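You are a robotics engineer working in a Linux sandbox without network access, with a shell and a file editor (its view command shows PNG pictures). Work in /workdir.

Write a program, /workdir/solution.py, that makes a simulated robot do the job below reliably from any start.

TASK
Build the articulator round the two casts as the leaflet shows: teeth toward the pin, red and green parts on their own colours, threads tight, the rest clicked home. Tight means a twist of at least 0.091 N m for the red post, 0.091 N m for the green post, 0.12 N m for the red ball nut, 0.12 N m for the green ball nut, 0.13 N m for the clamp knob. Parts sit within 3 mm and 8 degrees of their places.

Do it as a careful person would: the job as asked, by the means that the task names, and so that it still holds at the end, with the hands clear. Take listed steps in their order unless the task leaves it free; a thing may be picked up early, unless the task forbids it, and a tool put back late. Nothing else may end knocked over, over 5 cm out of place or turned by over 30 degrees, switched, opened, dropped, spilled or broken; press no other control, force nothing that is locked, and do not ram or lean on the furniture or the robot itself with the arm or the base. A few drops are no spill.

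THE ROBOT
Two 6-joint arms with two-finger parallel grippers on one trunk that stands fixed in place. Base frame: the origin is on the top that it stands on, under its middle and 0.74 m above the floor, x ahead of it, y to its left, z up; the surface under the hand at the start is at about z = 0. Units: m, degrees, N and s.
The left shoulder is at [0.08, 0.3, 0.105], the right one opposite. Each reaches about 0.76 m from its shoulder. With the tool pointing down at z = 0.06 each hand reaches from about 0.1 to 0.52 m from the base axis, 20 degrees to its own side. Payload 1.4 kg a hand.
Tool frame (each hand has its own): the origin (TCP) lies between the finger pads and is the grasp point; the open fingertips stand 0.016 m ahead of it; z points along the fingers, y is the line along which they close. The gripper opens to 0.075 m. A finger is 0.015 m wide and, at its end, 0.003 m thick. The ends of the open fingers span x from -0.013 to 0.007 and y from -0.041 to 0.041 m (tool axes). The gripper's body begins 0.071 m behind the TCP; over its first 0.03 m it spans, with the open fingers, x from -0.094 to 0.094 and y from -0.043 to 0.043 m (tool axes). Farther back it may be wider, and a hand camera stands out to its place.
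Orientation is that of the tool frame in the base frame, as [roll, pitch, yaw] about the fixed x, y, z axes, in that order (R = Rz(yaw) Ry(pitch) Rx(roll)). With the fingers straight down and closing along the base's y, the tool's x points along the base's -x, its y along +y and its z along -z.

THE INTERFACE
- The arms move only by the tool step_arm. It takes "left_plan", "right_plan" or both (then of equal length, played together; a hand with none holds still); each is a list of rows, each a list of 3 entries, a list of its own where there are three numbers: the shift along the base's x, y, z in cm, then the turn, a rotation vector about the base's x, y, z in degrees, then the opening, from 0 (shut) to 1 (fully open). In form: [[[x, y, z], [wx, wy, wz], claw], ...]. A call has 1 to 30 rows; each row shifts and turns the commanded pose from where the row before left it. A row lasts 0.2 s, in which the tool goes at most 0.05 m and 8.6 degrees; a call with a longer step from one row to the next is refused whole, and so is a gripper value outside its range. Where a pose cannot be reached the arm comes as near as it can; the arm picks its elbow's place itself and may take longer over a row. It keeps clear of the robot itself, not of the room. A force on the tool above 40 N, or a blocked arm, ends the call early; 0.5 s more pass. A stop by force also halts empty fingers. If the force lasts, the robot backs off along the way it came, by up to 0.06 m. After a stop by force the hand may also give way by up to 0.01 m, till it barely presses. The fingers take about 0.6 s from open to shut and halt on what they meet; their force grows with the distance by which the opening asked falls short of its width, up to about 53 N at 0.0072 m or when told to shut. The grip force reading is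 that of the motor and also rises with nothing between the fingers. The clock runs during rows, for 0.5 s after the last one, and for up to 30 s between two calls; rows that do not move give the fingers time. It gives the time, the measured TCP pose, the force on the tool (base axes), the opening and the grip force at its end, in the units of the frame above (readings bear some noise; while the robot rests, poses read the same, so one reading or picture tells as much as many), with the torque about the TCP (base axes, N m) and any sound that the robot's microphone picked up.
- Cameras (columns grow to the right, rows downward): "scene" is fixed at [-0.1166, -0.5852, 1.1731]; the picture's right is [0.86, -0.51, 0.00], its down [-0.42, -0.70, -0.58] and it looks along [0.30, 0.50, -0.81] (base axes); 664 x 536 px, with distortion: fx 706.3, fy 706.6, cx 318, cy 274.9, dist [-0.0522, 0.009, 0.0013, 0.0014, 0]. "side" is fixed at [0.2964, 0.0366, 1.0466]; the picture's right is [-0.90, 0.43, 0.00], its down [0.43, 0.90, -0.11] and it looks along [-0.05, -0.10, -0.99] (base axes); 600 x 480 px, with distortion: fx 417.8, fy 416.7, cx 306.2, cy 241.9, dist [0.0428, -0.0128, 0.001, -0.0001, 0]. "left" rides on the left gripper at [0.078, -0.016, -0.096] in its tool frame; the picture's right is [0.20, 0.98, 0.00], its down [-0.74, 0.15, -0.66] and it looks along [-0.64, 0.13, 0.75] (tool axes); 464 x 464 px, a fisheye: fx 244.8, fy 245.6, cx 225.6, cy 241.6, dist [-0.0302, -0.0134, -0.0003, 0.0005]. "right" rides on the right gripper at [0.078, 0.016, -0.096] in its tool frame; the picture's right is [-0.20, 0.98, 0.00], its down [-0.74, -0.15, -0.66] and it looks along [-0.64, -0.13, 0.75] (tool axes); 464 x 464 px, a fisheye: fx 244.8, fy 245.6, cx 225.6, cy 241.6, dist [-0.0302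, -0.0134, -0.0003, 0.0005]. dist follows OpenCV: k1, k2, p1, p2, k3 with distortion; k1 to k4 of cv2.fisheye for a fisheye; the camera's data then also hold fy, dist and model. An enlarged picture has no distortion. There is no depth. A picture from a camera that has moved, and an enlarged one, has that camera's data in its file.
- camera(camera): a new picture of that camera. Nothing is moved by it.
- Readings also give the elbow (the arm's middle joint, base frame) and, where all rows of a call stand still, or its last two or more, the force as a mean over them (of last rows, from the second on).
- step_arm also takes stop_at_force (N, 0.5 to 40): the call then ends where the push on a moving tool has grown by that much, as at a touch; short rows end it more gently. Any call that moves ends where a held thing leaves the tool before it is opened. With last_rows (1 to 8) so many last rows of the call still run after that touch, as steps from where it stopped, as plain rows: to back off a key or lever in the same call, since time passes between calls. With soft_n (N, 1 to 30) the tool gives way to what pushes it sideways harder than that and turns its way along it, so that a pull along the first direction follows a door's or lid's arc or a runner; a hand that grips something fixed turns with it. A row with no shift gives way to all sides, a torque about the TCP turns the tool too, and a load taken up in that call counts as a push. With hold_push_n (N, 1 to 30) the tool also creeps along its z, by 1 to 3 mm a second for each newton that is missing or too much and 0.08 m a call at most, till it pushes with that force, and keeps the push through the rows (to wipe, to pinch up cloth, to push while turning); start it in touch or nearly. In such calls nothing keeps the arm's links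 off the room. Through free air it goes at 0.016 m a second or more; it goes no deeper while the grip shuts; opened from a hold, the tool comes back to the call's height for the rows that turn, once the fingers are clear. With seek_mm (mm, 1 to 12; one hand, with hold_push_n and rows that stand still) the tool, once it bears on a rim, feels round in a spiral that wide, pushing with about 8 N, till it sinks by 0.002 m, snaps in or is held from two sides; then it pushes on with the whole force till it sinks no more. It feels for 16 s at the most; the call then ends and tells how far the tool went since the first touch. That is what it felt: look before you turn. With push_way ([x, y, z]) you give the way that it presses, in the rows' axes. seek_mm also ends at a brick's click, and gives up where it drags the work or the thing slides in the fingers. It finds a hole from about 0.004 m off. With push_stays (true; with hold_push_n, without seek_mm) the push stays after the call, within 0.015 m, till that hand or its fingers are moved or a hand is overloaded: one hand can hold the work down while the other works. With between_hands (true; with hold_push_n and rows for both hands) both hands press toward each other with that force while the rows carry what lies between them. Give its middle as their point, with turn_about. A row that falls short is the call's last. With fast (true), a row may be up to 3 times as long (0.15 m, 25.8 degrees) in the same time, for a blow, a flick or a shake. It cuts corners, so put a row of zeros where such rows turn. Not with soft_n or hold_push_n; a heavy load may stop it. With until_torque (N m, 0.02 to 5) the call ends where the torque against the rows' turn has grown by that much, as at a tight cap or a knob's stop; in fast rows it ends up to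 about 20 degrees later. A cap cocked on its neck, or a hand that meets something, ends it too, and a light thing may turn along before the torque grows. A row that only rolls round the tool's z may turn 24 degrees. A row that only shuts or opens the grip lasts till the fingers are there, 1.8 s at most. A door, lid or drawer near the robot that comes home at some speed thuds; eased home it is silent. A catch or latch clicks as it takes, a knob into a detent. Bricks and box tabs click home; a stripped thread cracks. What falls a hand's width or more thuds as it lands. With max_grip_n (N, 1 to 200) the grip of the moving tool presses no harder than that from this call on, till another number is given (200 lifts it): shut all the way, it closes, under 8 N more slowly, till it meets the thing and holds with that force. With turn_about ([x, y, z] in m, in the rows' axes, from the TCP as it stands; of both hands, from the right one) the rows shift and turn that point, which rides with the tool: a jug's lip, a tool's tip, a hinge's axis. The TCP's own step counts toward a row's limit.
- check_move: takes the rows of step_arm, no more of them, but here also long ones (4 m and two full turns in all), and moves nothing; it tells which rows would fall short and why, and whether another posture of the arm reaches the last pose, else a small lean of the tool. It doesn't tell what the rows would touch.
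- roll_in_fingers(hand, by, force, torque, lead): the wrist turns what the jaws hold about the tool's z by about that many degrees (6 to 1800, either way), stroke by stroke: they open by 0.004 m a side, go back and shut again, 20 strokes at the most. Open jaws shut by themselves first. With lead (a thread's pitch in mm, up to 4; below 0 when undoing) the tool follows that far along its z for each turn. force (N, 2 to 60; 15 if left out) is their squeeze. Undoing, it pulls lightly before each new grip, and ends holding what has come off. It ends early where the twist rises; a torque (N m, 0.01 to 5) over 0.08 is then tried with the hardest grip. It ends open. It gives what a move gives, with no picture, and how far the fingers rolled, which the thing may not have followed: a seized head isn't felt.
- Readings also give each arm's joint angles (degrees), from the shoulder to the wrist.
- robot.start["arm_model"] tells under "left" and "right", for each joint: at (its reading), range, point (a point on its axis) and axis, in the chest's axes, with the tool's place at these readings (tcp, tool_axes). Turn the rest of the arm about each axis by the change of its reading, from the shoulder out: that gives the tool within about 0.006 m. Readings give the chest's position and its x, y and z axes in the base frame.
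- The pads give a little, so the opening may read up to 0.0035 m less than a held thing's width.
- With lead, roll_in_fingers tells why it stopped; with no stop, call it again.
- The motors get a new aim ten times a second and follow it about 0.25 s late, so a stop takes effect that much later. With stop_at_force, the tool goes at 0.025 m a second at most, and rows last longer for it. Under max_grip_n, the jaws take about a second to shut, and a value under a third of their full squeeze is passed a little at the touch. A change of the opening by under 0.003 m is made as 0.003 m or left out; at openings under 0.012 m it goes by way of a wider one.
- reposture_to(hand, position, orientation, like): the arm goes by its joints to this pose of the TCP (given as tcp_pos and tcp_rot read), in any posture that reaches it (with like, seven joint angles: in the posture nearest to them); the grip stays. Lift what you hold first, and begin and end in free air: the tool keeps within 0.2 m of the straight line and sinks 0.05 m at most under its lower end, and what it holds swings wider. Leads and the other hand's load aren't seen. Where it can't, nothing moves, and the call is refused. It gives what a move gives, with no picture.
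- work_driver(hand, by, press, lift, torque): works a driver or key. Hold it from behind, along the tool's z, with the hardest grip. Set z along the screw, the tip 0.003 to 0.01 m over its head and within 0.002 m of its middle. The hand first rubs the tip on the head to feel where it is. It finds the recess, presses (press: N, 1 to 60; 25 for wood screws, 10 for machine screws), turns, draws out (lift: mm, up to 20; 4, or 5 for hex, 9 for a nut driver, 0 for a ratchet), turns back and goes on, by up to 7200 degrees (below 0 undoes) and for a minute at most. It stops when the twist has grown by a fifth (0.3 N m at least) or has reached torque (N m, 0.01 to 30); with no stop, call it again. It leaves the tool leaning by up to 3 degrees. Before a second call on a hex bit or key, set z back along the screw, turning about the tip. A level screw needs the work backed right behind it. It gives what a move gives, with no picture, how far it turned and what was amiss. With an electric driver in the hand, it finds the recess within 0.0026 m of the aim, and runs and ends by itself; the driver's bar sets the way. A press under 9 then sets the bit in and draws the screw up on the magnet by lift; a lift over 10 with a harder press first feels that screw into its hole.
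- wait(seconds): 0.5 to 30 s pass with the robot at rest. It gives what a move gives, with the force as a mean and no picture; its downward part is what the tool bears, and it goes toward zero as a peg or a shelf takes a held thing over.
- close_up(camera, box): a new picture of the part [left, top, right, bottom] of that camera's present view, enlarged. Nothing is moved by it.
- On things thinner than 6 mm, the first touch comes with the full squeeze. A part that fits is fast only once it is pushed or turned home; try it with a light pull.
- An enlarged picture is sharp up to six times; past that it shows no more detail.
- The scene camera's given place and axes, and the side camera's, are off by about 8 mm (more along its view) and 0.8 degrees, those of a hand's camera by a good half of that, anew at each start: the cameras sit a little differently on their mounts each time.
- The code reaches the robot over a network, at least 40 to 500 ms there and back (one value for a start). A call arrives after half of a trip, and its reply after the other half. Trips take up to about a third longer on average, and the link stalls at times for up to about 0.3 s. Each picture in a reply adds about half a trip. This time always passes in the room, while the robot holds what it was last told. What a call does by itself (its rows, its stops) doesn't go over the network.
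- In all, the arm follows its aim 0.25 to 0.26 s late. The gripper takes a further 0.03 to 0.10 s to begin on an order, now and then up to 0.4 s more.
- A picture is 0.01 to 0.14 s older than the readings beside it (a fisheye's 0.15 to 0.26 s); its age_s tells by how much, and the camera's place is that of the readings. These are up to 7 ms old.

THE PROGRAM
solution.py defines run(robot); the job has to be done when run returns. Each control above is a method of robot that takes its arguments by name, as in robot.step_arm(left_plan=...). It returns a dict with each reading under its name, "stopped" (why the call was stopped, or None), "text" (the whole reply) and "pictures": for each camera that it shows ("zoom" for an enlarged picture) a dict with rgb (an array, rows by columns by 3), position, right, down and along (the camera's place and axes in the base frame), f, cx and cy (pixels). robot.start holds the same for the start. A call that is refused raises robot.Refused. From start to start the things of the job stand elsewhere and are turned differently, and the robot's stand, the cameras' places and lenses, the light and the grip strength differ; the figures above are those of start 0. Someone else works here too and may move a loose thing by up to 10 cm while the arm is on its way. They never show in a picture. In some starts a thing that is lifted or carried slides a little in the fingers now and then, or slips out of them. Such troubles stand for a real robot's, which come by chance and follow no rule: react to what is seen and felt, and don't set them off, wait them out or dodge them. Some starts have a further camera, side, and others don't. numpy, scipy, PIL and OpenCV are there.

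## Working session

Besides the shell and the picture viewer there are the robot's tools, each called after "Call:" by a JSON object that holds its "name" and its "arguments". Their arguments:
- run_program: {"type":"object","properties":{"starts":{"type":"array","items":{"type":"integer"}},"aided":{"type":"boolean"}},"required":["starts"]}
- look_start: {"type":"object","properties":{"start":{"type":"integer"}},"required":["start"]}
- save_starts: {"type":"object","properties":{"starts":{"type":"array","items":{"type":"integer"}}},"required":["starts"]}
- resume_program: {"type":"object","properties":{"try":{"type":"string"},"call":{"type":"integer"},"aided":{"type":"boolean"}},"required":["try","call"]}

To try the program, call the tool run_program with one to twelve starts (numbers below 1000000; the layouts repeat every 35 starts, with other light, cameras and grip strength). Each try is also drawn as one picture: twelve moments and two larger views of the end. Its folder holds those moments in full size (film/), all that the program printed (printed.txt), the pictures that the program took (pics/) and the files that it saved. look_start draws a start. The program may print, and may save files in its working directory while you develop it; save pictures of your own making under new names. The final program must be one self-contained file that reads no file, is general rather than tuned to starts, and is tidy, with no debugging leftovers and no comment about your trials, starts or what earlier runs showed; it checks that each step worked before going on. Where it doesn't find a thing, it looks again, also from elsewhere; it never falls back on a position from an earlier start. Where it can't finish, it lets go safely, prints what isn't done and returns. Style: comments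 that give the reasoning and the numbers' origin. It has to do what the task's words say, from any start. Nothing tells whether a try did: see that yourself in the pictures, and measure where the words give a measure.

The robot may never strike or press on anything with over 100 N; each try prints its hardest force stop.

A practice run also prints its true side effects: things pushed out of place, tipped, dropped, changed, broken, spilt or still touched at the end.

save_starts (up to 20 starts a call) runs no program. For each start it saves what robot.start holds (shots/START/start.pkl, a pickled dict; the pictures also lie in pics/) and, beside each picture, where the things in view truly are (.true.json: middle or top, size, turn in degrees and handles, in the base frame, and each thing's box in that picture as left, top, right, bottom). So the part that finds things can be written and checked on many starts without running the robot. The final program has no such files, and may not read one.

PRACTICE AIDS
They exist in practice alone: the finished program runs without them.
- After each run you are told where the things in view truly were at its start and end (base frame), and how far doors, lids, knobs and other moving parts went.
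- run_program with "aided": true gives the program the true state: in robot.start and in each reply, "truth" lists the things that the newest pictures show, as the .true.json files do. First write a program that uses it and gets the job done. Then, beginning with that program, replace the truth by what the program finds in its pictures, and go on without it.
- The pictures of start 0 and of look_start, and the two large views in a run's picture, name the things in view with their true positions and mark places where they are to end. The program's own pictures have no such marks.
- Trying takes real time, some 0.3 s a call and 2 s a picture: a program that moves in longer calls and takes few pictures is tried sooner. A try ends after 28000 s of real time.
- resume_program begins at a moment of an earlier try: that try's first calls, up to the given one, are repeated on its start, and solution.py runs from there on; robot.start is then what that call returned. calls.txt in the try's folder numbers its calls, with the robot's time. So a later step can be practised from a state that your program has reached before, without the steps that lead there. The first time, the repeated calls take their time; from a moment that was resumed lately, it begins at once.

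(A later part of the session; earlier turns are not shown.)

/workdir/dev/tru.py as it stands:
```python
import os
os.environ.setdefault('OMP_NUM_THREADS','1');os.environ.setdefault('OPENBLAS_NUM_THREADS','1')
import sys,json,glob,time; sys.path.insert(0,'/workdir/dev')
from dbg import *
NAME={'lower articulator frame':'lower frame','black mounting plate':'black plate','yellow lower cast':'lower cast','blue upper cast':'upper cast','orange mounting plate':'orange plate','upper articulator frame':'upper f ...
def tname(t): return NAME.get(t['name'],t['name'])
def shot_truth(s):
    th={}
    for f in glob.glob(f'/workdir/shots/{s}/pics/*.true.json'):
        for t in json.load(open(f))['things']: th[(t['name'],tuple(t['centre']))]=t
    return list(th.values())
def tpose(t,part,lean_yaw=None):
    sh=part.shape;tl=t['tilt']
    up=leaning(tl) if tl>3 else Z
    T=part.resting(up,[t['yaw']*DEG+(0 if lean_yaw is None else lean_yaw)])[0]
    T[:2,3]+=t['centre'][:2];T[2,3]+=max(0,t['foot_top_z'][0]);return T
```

```bash
cd /workdir; ls; wc -l src/*; cat solution.py; cat dev/har.py
```

```text
dev
pics
runs
shots
solution.py
src
start0
tmp
    21 src/00_head.py
    71 src/10_geom.py
    85 src/20_kin.py
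    66 src/22_hand.py
   165 src/30_shape.py
   157 src/32_parts.py
   172 src/36_belief.py
   102 src/38_kit.py
   313 src/40_view.py
    59 src/44_camera.py
   211 src/50_arm.py
   119 src/60_find.py
   113 src/62_room.py
   206 src/64_bench.py
   285 src/66_plan.py
   166 src/70_hands.py
   260 src/74_fit.py
   186 src/80_job.py
  2757 total
import sys; sys.path.insert(0,'/workdir/dev')
import os
from har import *
def run(robot):
    s=int(os.getcwd().split('start')[-1])
    run_parts(begin(robot), 99, skip=(1,2,3,4,5) if s in (20,22,8) else (), attempts=4)
from tru import *
import zlib,traceback,functools
G=dict(robot=None,calls=0,clock=0,n=0,log=None,truth={},depth=0,pics=True)
def log(*a):
    G['log'].write('%6.1f %s%s\n'%(G['clock'],' '*G['depth'],' '.join(str(x) for x in a)));G['log'].flush()
def f1(v): return '['+' '.join('%.1f'%x for x in np.ravel(v))+']'
class Proxy:
    def __getstate__(s): return {}
    def __setstate__(s,d): pass
    def __getattr__(s,n):
        if n.startswith('__'): raise AttributeError(n)
        a=getattr(G['robot'],n)
        if n in('start','Refused'): return a
        def call(**k):
            G['calls']+=1;r=a(**k)
            G['clock']=r.get('clock',G['clock']) or G['clock']
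            if n=='close_up': G['piccall']=G['calls']
            if 'truth' in r: G['last_truth']=r['truth']
            if n not in('close_up','camera'):
              for l in r['text'].split('\n'):
                if l.strip() and not any(l.startswith(x) for x in('clock','left_','right_','chest')) and 'joints allow' not in l and 'stops so far' not in l: log('>>',l[:300])
            return r
        return call
def true_all():
    out={}
    for c in('scene','side','left','right'):
        if c in G['robot'].start['pictures'] or G.get('resumed'):
            try: r=Proxy().camera(camera=c)
            except Exception: continue
            for t in r.get('truth',[]): out[(t['name'],tuple(np.round(t['centre'],2)))]=t
            if G.get('quick',True) and c=='side': break
    return list(out.values())
def true_rel(name):
    if not G['aided']: return
    th=true_all();F=[t for t in th if tname(t)=='lower frame']
    if not F: return
    F=F[0];sh=G['job'].bench.frame.shape;T=pose(F['centre'],rot(Z*F['yaw']*DEG))@pose(-sh.middle);T[2,3]=0
    for t in th:
        if tname(t)==name: log('TRUE',name,'rel',f1(apply(inv(T),t['centre'])/MM),'yaw %.0f tilt %.0f'%(wrapped((t['yaw']-F['yaw'])*DEG)/DEG,t['tilt']),'z',f1(np.array(t['foot_top_z'])/MM),'frame',f1(np.array(F['centre'][:2])/MM),F['yaw'])
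def wrap(cls,name,before=None,after=None):
    f=getattr(cls,name)
    @functools.wraps(f)
    def g(*a,**k):
        if before:
            m=before(*a,**k)
            if m is not None: log(name,m)
        G['depth']+=1
        try: r=f(*a,**k)
        finally: G['depth']-=1
        if after:
            m=after(r,*a,**k)
            if m is not None: log(name,'=',m)
        return r
    setattr(cls,name,g)
def nm(b): return getattr(b,'name','finger')
def st(a): return 'p%s F%s Mz%.2f w%.1f'%(f1(a.wrist.T[:3,3]/MM),f1(a.force),a.torque[2],a.width/MM)
def install_logging():
    obs=Bench.observe
    def observe(s,view,group,*a,**k):
        B=[b.T for b in group];C=view.T;rej=s.belief.reject;acc=s.belief.accept;info={}
        def note(ok):
            info['su']=s.belief.surprise();info['d']=difference(inv(view.T)@group[0].T,inv(C)@B[0]);info['ok']=ok
            if G['pics'] and (G.get('phase')!='survey'):
                G['n']+=1
                with open('obs.pkl','ab') as f: pickle.dump((G['n'],G.get('piccall'),view.camera.name,view.camera.neutral,view.T,[(nm(b),b.T) for b in group],B,[(nm(b),b.T) for b in s.bodies() if b not in group],view.focal,view.centre,view.blockers),f)
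                cv2.imwrite('ov/%04d.jpg'%G['n'],overlay(view,group,s.bodies(),1,'%d %s %s'%(G['n'],nm(group[0]),'' if ok else 'REJ')),[1,88])
        s.belief.reject=lambda:(note(False),rej());s.belief.accept=lambda:(note(True),acc())
        try: r=obs(s,view,group,*a,**k)
        finally: del s.belief.reject,s.belief.accept
        if G.get('phase')!='survey': log('see#%d'%G['n'],view.camera.name[:2],nm(group[0]),'-' if r is None else '%.2f'%r,'su%.1f'%info['su'],'d%s %.1f'%(f1(C[:3,:3]@info['d'][:3]/MM),np.linalg.norm(info['d'][3:])/DEG),'' if info['ok'] else 'REJ')
        return r
    Bench.observe=observe
    wrap(Bench,'admit',before=lambda s,v,p,T,sc:'%s %s %.2f at %s'%(v.camera.name,p.name,sc,f1(apply(T,p.shape.middle)/MM)))
    pm=core.plan_move
    def plan_move(b,p,*a,**k):
        t=time.process_time();m=pm(b,p,*a,**k)
        log('plan',p.name,'NONE' if m is None else '%s final=%s tilt %.0f>%.0f take%s q%s>%s'%(m.arm.side,m.final,angle_between((p.T@m.take)[:3,2],-Z)/DEG,angle_between(m.place[:3,2],-Z)/DEG,f1(apply(m.take,TIP)/MM),(inverse(m.arm.side,p.T@m.take)/DEG).round().astype(int),(inverse(m.arm.side,m.place)/DEG).round().astype(int)),'%.1fs'%(time.process_time()-t));return m
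    core.plan_move=plan_move
    wrap(Hands,'travel',after=lambda r,s,a,q:'%s %s'%(a.side,st(a)))
    wrap(Hands,'close_in',after=lambda r,s,a,goal,pt,*x:'J2 %.2f rest %s tilt %.1f %s'%(r/DEG,f1((apply(goal(),pt)-apply(a.wrist.T,pt)-a.point_jacobian(apply(a.wrist.T,pt))[:3,1]*r)/MM),np.linalg.norm(difference(goal(),a.wrist.T)[3:5])/DEG,st(a)))
    wrap(Arm,'creep',after=lambda r,a,t:f1(t/DEG))
    wrap(Arm,'sink',after=lambda r,a,*x,**k:st(a))
    def seat(r,s,p,*c):
        d=np.sqrt(np.diag(s.belief.doubt(p,p.on,p.T[:3,3])))[:3]
        return '%s h %.1f off %s sd %s tilt %.1f'%(r,height_of(p)/MM,f1((p.T[:2,3]-seat_of(p)[:2,3])/MM),f1(d/MM),angle_between(p.T[:3,2],Z)/DEG)
    wrap(Fitter,'see_seat',after=seat)
    wrap(Fitter,'witnesses',after=lambda r,s,a,p,*x:'%s eye %s q%s'%([c.name for c in r],f1((r[0].T[:3,3]-p.T[:3,3])/MM),(a.partner.wrist.q/DEG).round().astype(int)))
    wrap(Fitter,'see_articulator',after=lambda r,s,c,p=None:'%s %s yaw %.1f'%(c.name,r,yaw_of(s.bench.frame.T)/DEG))
    for n in('pick','set_down'): wrap(Hands,n,before=lambda s,m,p:p.name)
    wrap(Fitter,'mate',before=lambda s,m,p:p.name)
    wrap(Job,'clear_hands',before=lambda s,**k:'')
    wrap(Room,'give_way',before=lambda s,p:f1(p/MM))
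    wrap(Job,'find',before=lambda s,p:p.name)
    wrap(Fitter,'push_home',before=lambda s,p:p.name,after=lambda r,s,p:'click %s'%p.clicked)
    wrap(Fitter,'tighten',before=lambda s,p:p.name,after=lambda r,s,p:'turned %.0f'%(p.turned/DEG))
    wrap(Fitter,'check_seat',before=lambda s,a,p,*x:true_rel(p.name),after=lambda r,s,a,p,*x:'h %.1f'%(height_of(p)/MM))
    wrap(Job,'install',after=lambda r,s,p:true_rel(p.name))
    wrap(Arm,'follow',after=lambda r,a,*x,**k:st(a) if not r else None)
    wrap(Fitter,'stroke',after=lambda r,s,a,p,w,an,push=0,lim=0:'%.0f left %.0f push %d lim %.2f %s'%(an/DEG,turns_left(p)/DEG,push,lim,' '.join('%.2f'%x for x in r)))
    wrap(Arm,'send',after=lambda r,a,aims,**k:st(a) if G.get('verbose') or sys._getframe(2).f_code.co_name=='press' else None)
    snd=Arm.send
    def send(a,aims,**k):
        b=a.wrist.reading;r=snd(a,aims,**k)
        with open('sends.pkl','ab') as f: pickle.dump((G['clock'],a.side,sys._getframe(1).f_code.co_name,sys._getframe(2).f_code.co_name,a.load is not None,b,np.array(aims),a.wrist.reading,r,a.force,a.torque),f)
        return r
    Arm.send=send
def checkpoint(job,tag):
    g,job.bench.room.glimpses=job.bench.room.glimpses,[]
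    open('ck_%s.pkl'%tag,'wb').write(zlib.compress(pickle.dumps((job,G['calls'],G['n'])),1));job.bench.room.glimpses=g
    log('CHECKPOINT',tag,'call',G['calls'],'cpu %.0f'%time.process_time())
def check_survey(job,fix):
    B=job.bench;th=G['start_truth'] if G['aided'] else []
    if G['aided']:
        seen={(t['name'],tuple(np.round(t['centre'],2))):t for t in th+true_all()};th=list(seen.values())
    F=[t for t in th if tname(t)=='lower frame'];off=apply(B.frame.T,B.frame.shape.middle)-F[0]['centre'] if F and B.frame.score>0 else np.zeros(3)
    o=[]
    for p in B.things:
        c=[t for t in th if tname(t)==p.name];m=apply(p.T,p.shape.middle) if p.score>0 else np.full(3,9.)
        d=min([np.linalg.norm((m-off-t['centre'])[:2]) for t in c]) if c else -1e-3
        o.append('%s %.2f%s'%(p.name,p.score,' WRONG' if d>.02 else ''))
    log('SURVEY off',f1(off/MM),'; '.join(o))
def patch(job):
    for a in job.bench.arms:
        if not hasattr(a,'shunned'): a.shunned=[]
        a.parking=np.array([95 if a.side=='left' else -95,6,63,80,0,0])*DEG
    for p,n in zip(job.bench.parts,kit()):
        for k,v in vars(n).items():
            if k not in('value','parent','on','score','home','turned','clicked','duds','cramped') or not hasattr(p,k): setattr(p,k,v)
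def begin(robot,resume=None):
    G.update(robot=robot,log=open('log.txt','w'),aided='truth' in robot.start,start_truth=robot.start.get('truth'));os.makedirs('ov',exist_ok=True);install_logging()
    if resume:
        job,G['calls'],G['n']=pickle.loads(zlib.decompress(open(resume,'rb').read()));G['resumed']=True
        patch(job)
    else:
        job=Job(Proxy());G['phase']='survey';G['job']=job;job.survey();G['phase']=None;check_survey(job,True)
    G['job']=job;return job
def run_parts(job,upto=99,skip=(),attempts=4):
    core.ATTEMPTS=attempts;core.print=lambda *a:(log('SETBACK',*a),print('%.0f'%G['clock'],*a))
    for k,p in enumerate(job.bench.parts[:upto]):
        if p.home or k in skip: continue
        checkpoint(job,'%02d'%k);log('=====',p.name)
        try: job.persist(p)
        except Exception:
            checkpoint(job,'fail');log('FAIL',traceback.format_exc());print('FAIL',p.name,traceback.format_exc().strip().split('\n')[-1]);break
    job.finish();log('END cpu %.0f'%time.process_time())
```

```bash
cd /workdir; cat src/64_bench.py src/62_room.py
```

```text
# ======================================================================================
# The bench: all that is known of the parts, kept up to date by looking.
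# ======================================================================================

LIKELY, SURE = 0.33, 0.5                                # true parts score 0.5 to 0.85, look-alikes under 0.4
FOUND = 0.36                                            # the share of its edges that shows a part to be there
TILE = 0.12                                             # half the side of a square that one picture covers
TILES = [np.array([x, y, 0]) for x in (0.045, 0.215, 0.385, 0.53) for y in np.linspace(-0.595, 0.595, 8)]
# The robot has touched itself with 25 mm between these spheres, and it refuses to come much nearer.
SELF_GAP, SHYNESS = 0.01, 0.03                          # so that much is taken off at least, and that much if possible
CAP = 0.02                                              # clearances beyond this are of no interest


def square_around(half):
    return at_height(square_of(1)[[0, 2, 6, 8]] * half, 0)


class Bench:
    def __init__(self, robot):
        self.robot, self.belief, self.room = robot, Belief(), Room()
        self.arms = [Arm(robot, self.belief, side) for side in SIDES]
        self.arms[0].partner, self.arms[1].partner = self.arms[::-1]
        self.fixed = [Camera(robot, self.belief, name) for name in robot.start["pictures"] if name not in SIDES]
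        self.parts = kit()
        self.frame, self.rack = self.parts[0], Part("rack", rack(), WOOD, (0, 0, 0))
        # Big parts are sought first, since they calibrate the camera and carry or hide small ones.
        self.things = sorted(self.parts + [self.rack], key=lambda part: (part.small, -part.shape.radius))

    def located(self, but=()):
        return [part for part in self.things if (self.frame if part.home else part).score >= LIKELY and part not in but]

    def missing(self):
        return [part for part in self.things if part.score < SURE and not part.home]

    def bodies(self, but=()):
        return self.located(but) + [body for arm in self.arms for body in arm.fingers]

    def assembly(self, but=()):
        return [part for part in self.parts if part.home and part not in but]

    def blockers(self, camera):
        """The spheres of the robot that may stand in a camera's way. Fingers have shapes of their own."""
        return np.vstack([STAND_SPHERES, PLATE_SPHERES] + [
            placed(arm.wrist.T, PALM_SPHERES) if camera is arm.camera else arm.spheres(arm.wrist.q) for arm in self.arms])

    def look(self, camera, points, margin=0.0):
        view = camera.look(points, margin)
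        if view is not None:
            view.blockers = self.blockers(camera)
        return view

    def glimpse(self, camera):
        rgb = self.robot.camera(camera=camera.name)["pictures"][camera.name]["rgb"]
        self.room.glimpse(camera, rgb, np.vstack([self.blockers(camera)] + [
            placed(arm.wrist.T, finger_spheres(arm.width)) for arm in self.arms]))

    def observe(self, view, group, least=FOUND, **options):
        """Fits a group of bodies to a view, and believes the result if enough of their edges is found.
        Returns the share found, or None where too little of them is in view to tell."""
        found, count = fit(self.belief, view, group, self.bodies(), **options).sum(0)
        share = found / max(count, 1) * (self.belief.surprise() < 5)
        if count >= 14 and share >= least:
            self.belief.accept()
        else:
            self.belief.reject()
        return share if count >= 14 else None

    def admit(self, view, part, T, score):
        """Takes a pose for a part that was found in a view, and forgets any other."""
        for twin in self.located([part]):
            if twin.name == part.name and np.linalg.norm(twin.T[:3, 3] - T[:3, 3]) < 0.02:
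                return
        part.parent, part.value, part.score = None, T, score
        self.belief.add(part, free_spread(T, 0.1, 2 * MM if part.small else 0.5 * MM))
        self.observe(view, [part], least=0.1, reach=5, slide=False)

    def recheck(self, view):
        """Fits the parts that a view should show, and doubts the loose ones that it does not."""
        shown = [part for part in self.located() if part.parent in (None, self.frame) and
                 view.shows(view.project(apply(part.T, part.shape.hull))).mean() > (0.9 if part.small else 0.5)]
        # All together they place the camera more surely than any one of them does.
        sure = [part for part in shown if part.score >= SURE or part.home]
        if sure and (self.observe(view, sure, least=0.5, rounds=2) or 1) < 0.5 and len(sure) > 2:
            self.doubt_camera(view.camera)
            self.observe(view, sure, least=0.5, rounds=2)
        for part in shown:
            if not part.home:
                self.belief.loosen(part, [1.5 * MM, 1.5 * MM, 0, 0, 0, 1 * DEG])
                share = self.observe(view, [part])
                if share is not None:
                    part.score += 0.4 * (share * colour_match(view, part, self.bodies([part])) - part.score)

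    def doubt_camera(self, camera):
        """For when pictures disagree with what was believed: a wrong fit may have misled the filter."""
        if camera.wrist is None:
            self.belief.loosen(camera.mount, np.repeat([4 * MM, 0.4 * DEG], 3))
        else:
            self.belief.loosen(camera.wrist, 0.5 * Wrist.SPREAD)

    def search(self, view, centre, parts, thorough=False):
        """Looks for parts in the square round a point of the bench."""
        above = from_above(view, centre, TILE)
        for part in parts:
            grey = part.colour in (WHITE, STEEL)
            alike = [other for other in self.located([part]) if other.score >= SURE and not thorough
                     and (grey or part.colour in other.shape.colours)]
            free = above.valid & ~silhouette(above.project, alike, above.valid.shape, 3)
            poses = suggestions(above, part, part.rests if thorough else part.rests[:part.usual], free)
            for T in itertools.islice(poses, 10 if thorough else 5):
                T = self.lifted_clear(view, part, T)
                score, T = trial(view, part, T, self.bodies([part]))
                score *= 0.85 ** sum(np.linalg.norm(dud - T[:3, 3]) < 0.02 for dud in part.duds)
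                if score > max(part.score + 0.03, LIKELY):
                    self.admit(view, part, T, score)
                if part.score > 0.62:
                    break

    def lifted_clear(self, view, part, T):
        """A small part that seems to lie within a big one really lies on it, nearer to the eye."""
        middle = apply(T, part.shape.middle)
        slant = (view.T[:3, 3] - middle) / (view.T[2, 3] - middle[2])
        carriers = [other for other in self.located([part]) if not other.small]
        for rise in (0.016, 0.013, 0.010, 0.008) if part.small else ():
            level = self.level_under(middle + slant * rise, carriers, rise + 0.003)
            if abs(level - rise) < 1.4 * MM:
                return slid_to(view, part, T, level)
        return T

    @staticmethod
    def level_under(point, bodies, height):
        """The height of the first surface that lies under a point, from that height down."""
        return max(0.0, height - first_hit(bodies, np.r_[point[:2], height], -Z[None])[0][0])

    def allow_for_nudge(self, part):
        """Whatever stands loose may have been pushed a little since it was last seen."""
        self.belief.loosen(part, [3 * MM, 3 * MM, 0, 0, 0, 2 * DEG])

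    def rest_on_support(self, part):
        """A part that seems to end just above or below a surface rests on it."""
        corners = apply(part.T, part.shape.hull)
        lowest = corners[corners[:, 2].argmin()]
        gap = self.level_under(lowest, self.located([part]), lowest[2] + 4 * MM) - lowest[2]
        if abs(gap) < 3.5 * MM:
            self.belief.state(part, lowest, Z, gap, 0.5 * MM)

    def touching(self, part, shift, reach):
        """The loose parts that come within reach of a part when they are shifted, the nearest first."""
        gaps = [(part.shape.distance(apply(inv(part.T) @ shifted(other.T, shift), other.shape.spheres[:, :3])).min(), other)
                for other in self.located([part]) if other.parent is None and other.grips is not None
                and (reach or other.small and not part.small)]
        return [other for gap, other in sorted(gaps, key=lambda item: item[0]) if gap < reach]

    def settle(self, part, height=0.0):
        """Takes a part to sit on the articulator, at that height over its seat."""
        part.parent, part.value = self.frame, shifted(part.seat, Z * height)
        play = 0.7 * MM if part.loose else 0.2 * MM
        self.belief.add(part, [play, play, 0.3 * MM + abs(height) / 3, 0.2 * DEG, 0.2 * DEG, play / 0.04])

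    def start_afresh(self):
        """Pictures from one place err alike, so they must not add up to a false certainty."""
        self.belief.loosen(self.frame, [1 * MM, 1 * MM, 0, 0, 0, 0.7 * DEG])
        for part in self.assembly([self.frame]):
            self.settle(part)

    def clearance(self, spheres, but=()):
        """The least distance from each list of spheres to the bench and all on it, up to CAP."""
        flat = spheres.reshape(-1, 4)
        points, radii = flat[:, :3], flat[:, 3]
        gaps = np.minimum(self.room.distance(points) - radii, CAP)
        for body in dict.fromkeys(self.located(but) + self.assembly(but)):
            T, shape = body.T, body.shape
            near = np.flatnonzero(((points - apply(T, shape.middle)) ** 2).sum(1) < (shape.radius + radii + CAP) ** 2)
            local = apply(inv(T), points[near])
            outside = np.linalg.norm(np.maximum(np.maximum(shape.low - local, local - shape.high), 0), axis=1)
            close = outside < radii[near] + CAP
            near = near[close]
            if len(near):
                gaps[near] = np.minimum(gaps[near], np.maximum(shape.distance(local[close]), outside[close] - 1e-9) - radii[near])
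        return gaps.reshape(spheres.shape[:-1]).min(-1)

    def robot_besides(self, arm, q):
        """The spheres of the stand, and of the other arm in a posture."""
        return np.vstack([STAND_SPHERES, PLATE_SPHERES, arm.partner.spheres(q)])

    def arm_clearances(self, arm, q, ends, robot, but):
        """For a stack of postures and the spheres of the fingers in them: how far the hand and the links
        are from all things, and how far they and the fingers are from the robot."""
        hand, links = placed(forward(arm.side, q), hand_spheres(arm.side)), link_spheres(arm.side, q)
        outer = np.concatenate([hand, links[:, 4:]], 1)

        def from_own(spheres, last):
            return (np.linalg.norm(spheres[:, :, None, :3] - links[:, None, :last, :3], axis=3)
                    - spheres[:, :, None, 3] - links[:, None, :last, 3]).min((1, 2))
        return self.clearance(outer, but), np.min([from_own(hand, 9), from_own(ends[:, ::3], 7),
                                                   gap_between(outer, robot), gap_between(ends, robot)], 0)

    def moving_clearances(self, arm, q):
        """For a stack of postures: how far an arm and its load are from all things, and how far from
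        where the robot might stop them for its own sake, or has done so."""
        other, ends = arm.partner, arm.ends(q)
        robot = np.vstack([self.robot_besides(arm, other.wrist.q), other.ends(other.wrist.q)])
        things, robot = self.arm_clearances(arm, q, ends, robot, [arm.load])
        return np.array([np.min([things, robot - SELF_GAP, self.clearance(ends, [arm.load])], 0),
                         np.minimum(robot - SHYNESS, 0.1 * (arm.from_shunned(q) - 8 * DEG)).clip(None, CAP)])


# ======================================================================================
# What else is on the bench. Nothing is known of it but that it is not bare bench: wherever a camera
# sees bare bench, the line of sight is empty, and the rest of the room counts as taken.
# ======================================================================================

BENCH_EDGE = -0.05                                      # the bench begins just behind the arms' plates
TALLEST = 0.16                                          # of the other tools on it, by the scene pictures


def wide_parts(mask, area):
    """The faces of things are smooth too, but they are small and their edges cut them off."""
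    mask = cv2.morphologyEx(mask, cv2.MORPH_OPEN, np.ones((3, 3)))
    _, labels, stats, _ = cv2.connectedComponentsWithStats(mask, connectivity=4)
    return mask * (stats[labels, cv2.CC_STAT_AREA] > area)


class Room:
    CELL, LEVEL, TOP = 4 * MM, 8 * MM, 0.4
    LOW, HIGH = np.array([-0.2, -0.95]), np.array([0.9, 0.95])

    def __init__(self):
        self.shape = tuple(((self.HIGH - self.LOW) / self.CELL).round().astype(int))
        self.grid = (np.dstack(np.indices(self.shape)) + 0.5) * self.CELL + self.LOW
        self.levels = np.arange(0, self.TOP, self.LEVEL)
        self.glimpses, self.heights, self.taken, self.field = [], np.zeros(self.shape), np.zeros(self.shape, bool), None

    def cells(self, points):
        return (points[..., :2] - self.LOW) / self.CELL - 0.5

    def glimpse(self, camera, rgb, blockers):
        """Keeps the smooth grey pixels of a whole picture, till the cameras are calibrated."""
        image = cv2.GaussianBlur(rgb.astype(np.float32) / np.float32(camera.neutral), (0, 0), 1.0)
        grey = image.mean(2)
        slope = cv2.magnitude(cv2.Sobel(image, -1, 1, 0), cv2.Sobel(image, -1, 0, 1)).max(2) / 8 / (grey + 25)
        bare = (slope < 0.02) & (np.ptp(image, axis=2) < 0.16 * (grey + 15)) & (grey > 0.2 * np.percentile(grey, 80))
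        reading = camera.wrist and camera.wrist.reading
        self.glimpses.append((camera, reading, bare.astype(np.uint8), blockers))

    def bare_ground(self, glimpse, bodies):
        """The eye of a glimpse, the cells in its view, and those where it saw bench or a known body."""
        camera, reading, bare, blockers = glimpse
        T = camera.mount.value
        if reading is not None:
            T = forward(camera.name, reading + camera.wrist.error(reading)) @ T
        eye = T[:3, 3]
        local = apply(inv(T), at_height(self.grid.reshape(-1, 2), 0)).reshape(*self.shape, 3)
        pixels = camera.pixels(local[..., :2] / np.maximum(local[..., 2:], 1e-3)).astype(np.float32)

        def shadow(points):
            return self.cells(eye + (points - eye) * eye[2] / np.maximum(eye[2] - points[:, 2:], 0.02))[:, ::-1]
        shown = (local[..., 2] > 0.3 * np.linalg.norm(local, axis=2)) & ((pixels > 0) & (pixels < camera.size)).all(2)
        shown = shown.astype(np.uint8)
        for sphere in blockers[blockers[:, 2] + blockers[:, 3] < eye[2]]:
            rim = sphere[:3] + at_height(circle(sphere[3], 8), 0) @ swing(Z, unit(sphere[:3] - eye)).T
            cv2.fillConvexPoly(shown, cv2.convexHull(shadow(rim).round().astype(np.int32)), 0)
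        seen = shown & (cv2.remap(bare, pixels, None, cv2.INTER_NEAREST) | silhouette(shadow, bodies, self.shape, 2))
        return eye, shown, wide_parts(seen, 0.02 / self.CELL ** 2)

    def carve(self, bodies):
        """Works out how high things may stand in each cell."""
        grounds = [self.bare_ground(glimpse, bodies) for glimpse in self.glimpses]
        shown, seen = (sum(ground[k].astype(float) for ground in grounds) for k in (1, 2))
        # The blank parts of a leaflet look like bench too, but in another place from each eye.
        x, y = np.moveaxis(self.grid, -1, 0)
        floor = wide_parts(np.uint8(seen >= np.maximum((0.3 + 0.22 * ramp(x, 0.36, 0.42)) * shown, 1)), 0.1 / self.CELL ** 2)
        votes = np.zeros((len(self.levels),) + self.shape, np.uint8)
        for eye, _, bare in grounds:
            for level, z in enumerate(self.levels[self.levels < 0.85 * eye[2]]):
                scale = 1 - z / eye[2]
                shrinking = np.c_[scale * np.eye(2), (1 - scale) * self.cells(eye)[::-1]]
                votes[level] += cv2.warpAffine(bare & floor, shrinking, self.shape[::-1], flags=cv2.INTER_NEAREST)
        empty = votes >= 2
        heights = np.where(empty.any(0), self.levels[empty.argmax(0)], self.TOP)
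        # No line of sight passes over the leaflets at the back, behind whose foot no bench shows for
        # 0.12 m. They lean away by 30 degrees or so, and are far wider than any gap in that foot.
        hidden = np.array([floor[row - 1] & ~floor[row:row + 30].any(0) for row in range(len(x))]) & (x > 0.37)
        foot = ndimage.grey_opening(np.where(hidden.any(0), x[hidden.argmax(0), 0], 0.6), 20)
        heights = np.where(x > foot - 0.01, np.maximum(2 * (x - foot - self.CELL), 0), np.minimum(heights, TALLEST))
        # Slivers are the shadows of known parts, and the robot's own stand has a shape of its own.
        self.taken = cv2.morphologyEx(np.uint8(heights > 0), cv2.MORPH_OPEN, np.ones((3, 3))) > 0
        stand = (x < 0) | (np.hypot(x, y) < 0.09) | (x < 0.125) & (np.abs(np.abs(y) - 0.3) < 0.125)
        self.heights = np.where(x < 0.125, np.minimum(heights, 0.03), heights) * (self.taken & ~stand)
        self.forget(bodies)

    def outline(self, bodies, margin):
        return silhouette(lambda points: self.cells(points)[:, ::-1], bodies, self.shape, margin)

    def forget(self, parts):
        """Takes known parts and their shadows off the map, and works out the distances from the rest."""
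        known = self.outline(parts, 1) & (self.heights < 0.07) | self.outline(parts, 3) & (self.heights < 0.02)
        self.heights[known], self.taken[known] = 0, False
        flat = np.array([cv2.distanceTransform((self.heights <= z).astype(np.uint8), cv2.DIST_L2, 5) for z in self.levels])
        squares = (np.minimum(flat, 25) * self.CELL) ** 2
        for level in range(len(flat) - 1, 0, -1):
            for drop in range(2, min(level, 12) + 1):
                np.minimum(squares[level], squares[level - drop] + ((drop - 1) * self.LEVEL) ** 2, out=squares[level])
            np.minimum(squares[level], squares[level - 1], out=squares[level])
        self.field = np.sqrt(squares).astype(np.float16)

    def give_way(self, point):
        """Blur and shadows make things seem up to 20 mm bigger; this takes 8 mm off those near a point."""
        near = np.linalg.norm(self.grid - point[:2], axis=2) < 0.2
        self.heights[near] = ndimage.grey_erosion(self.heights, 5)[near]
        self.forget([])

    def distance(self, points):
        if self.field is None:
            return points[..., 2]
        cells = self.cells(points).round().astype(int).clip(0, np.subtract(self.shape, 1))
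        level = (points[..., 2] / self.LEVEL).round().astype(int).clip(0, len(self.field) - 1)
        return np.minimum(points[..., 2], self.field[level, cells[..., 0], cells[..., 1]])
```

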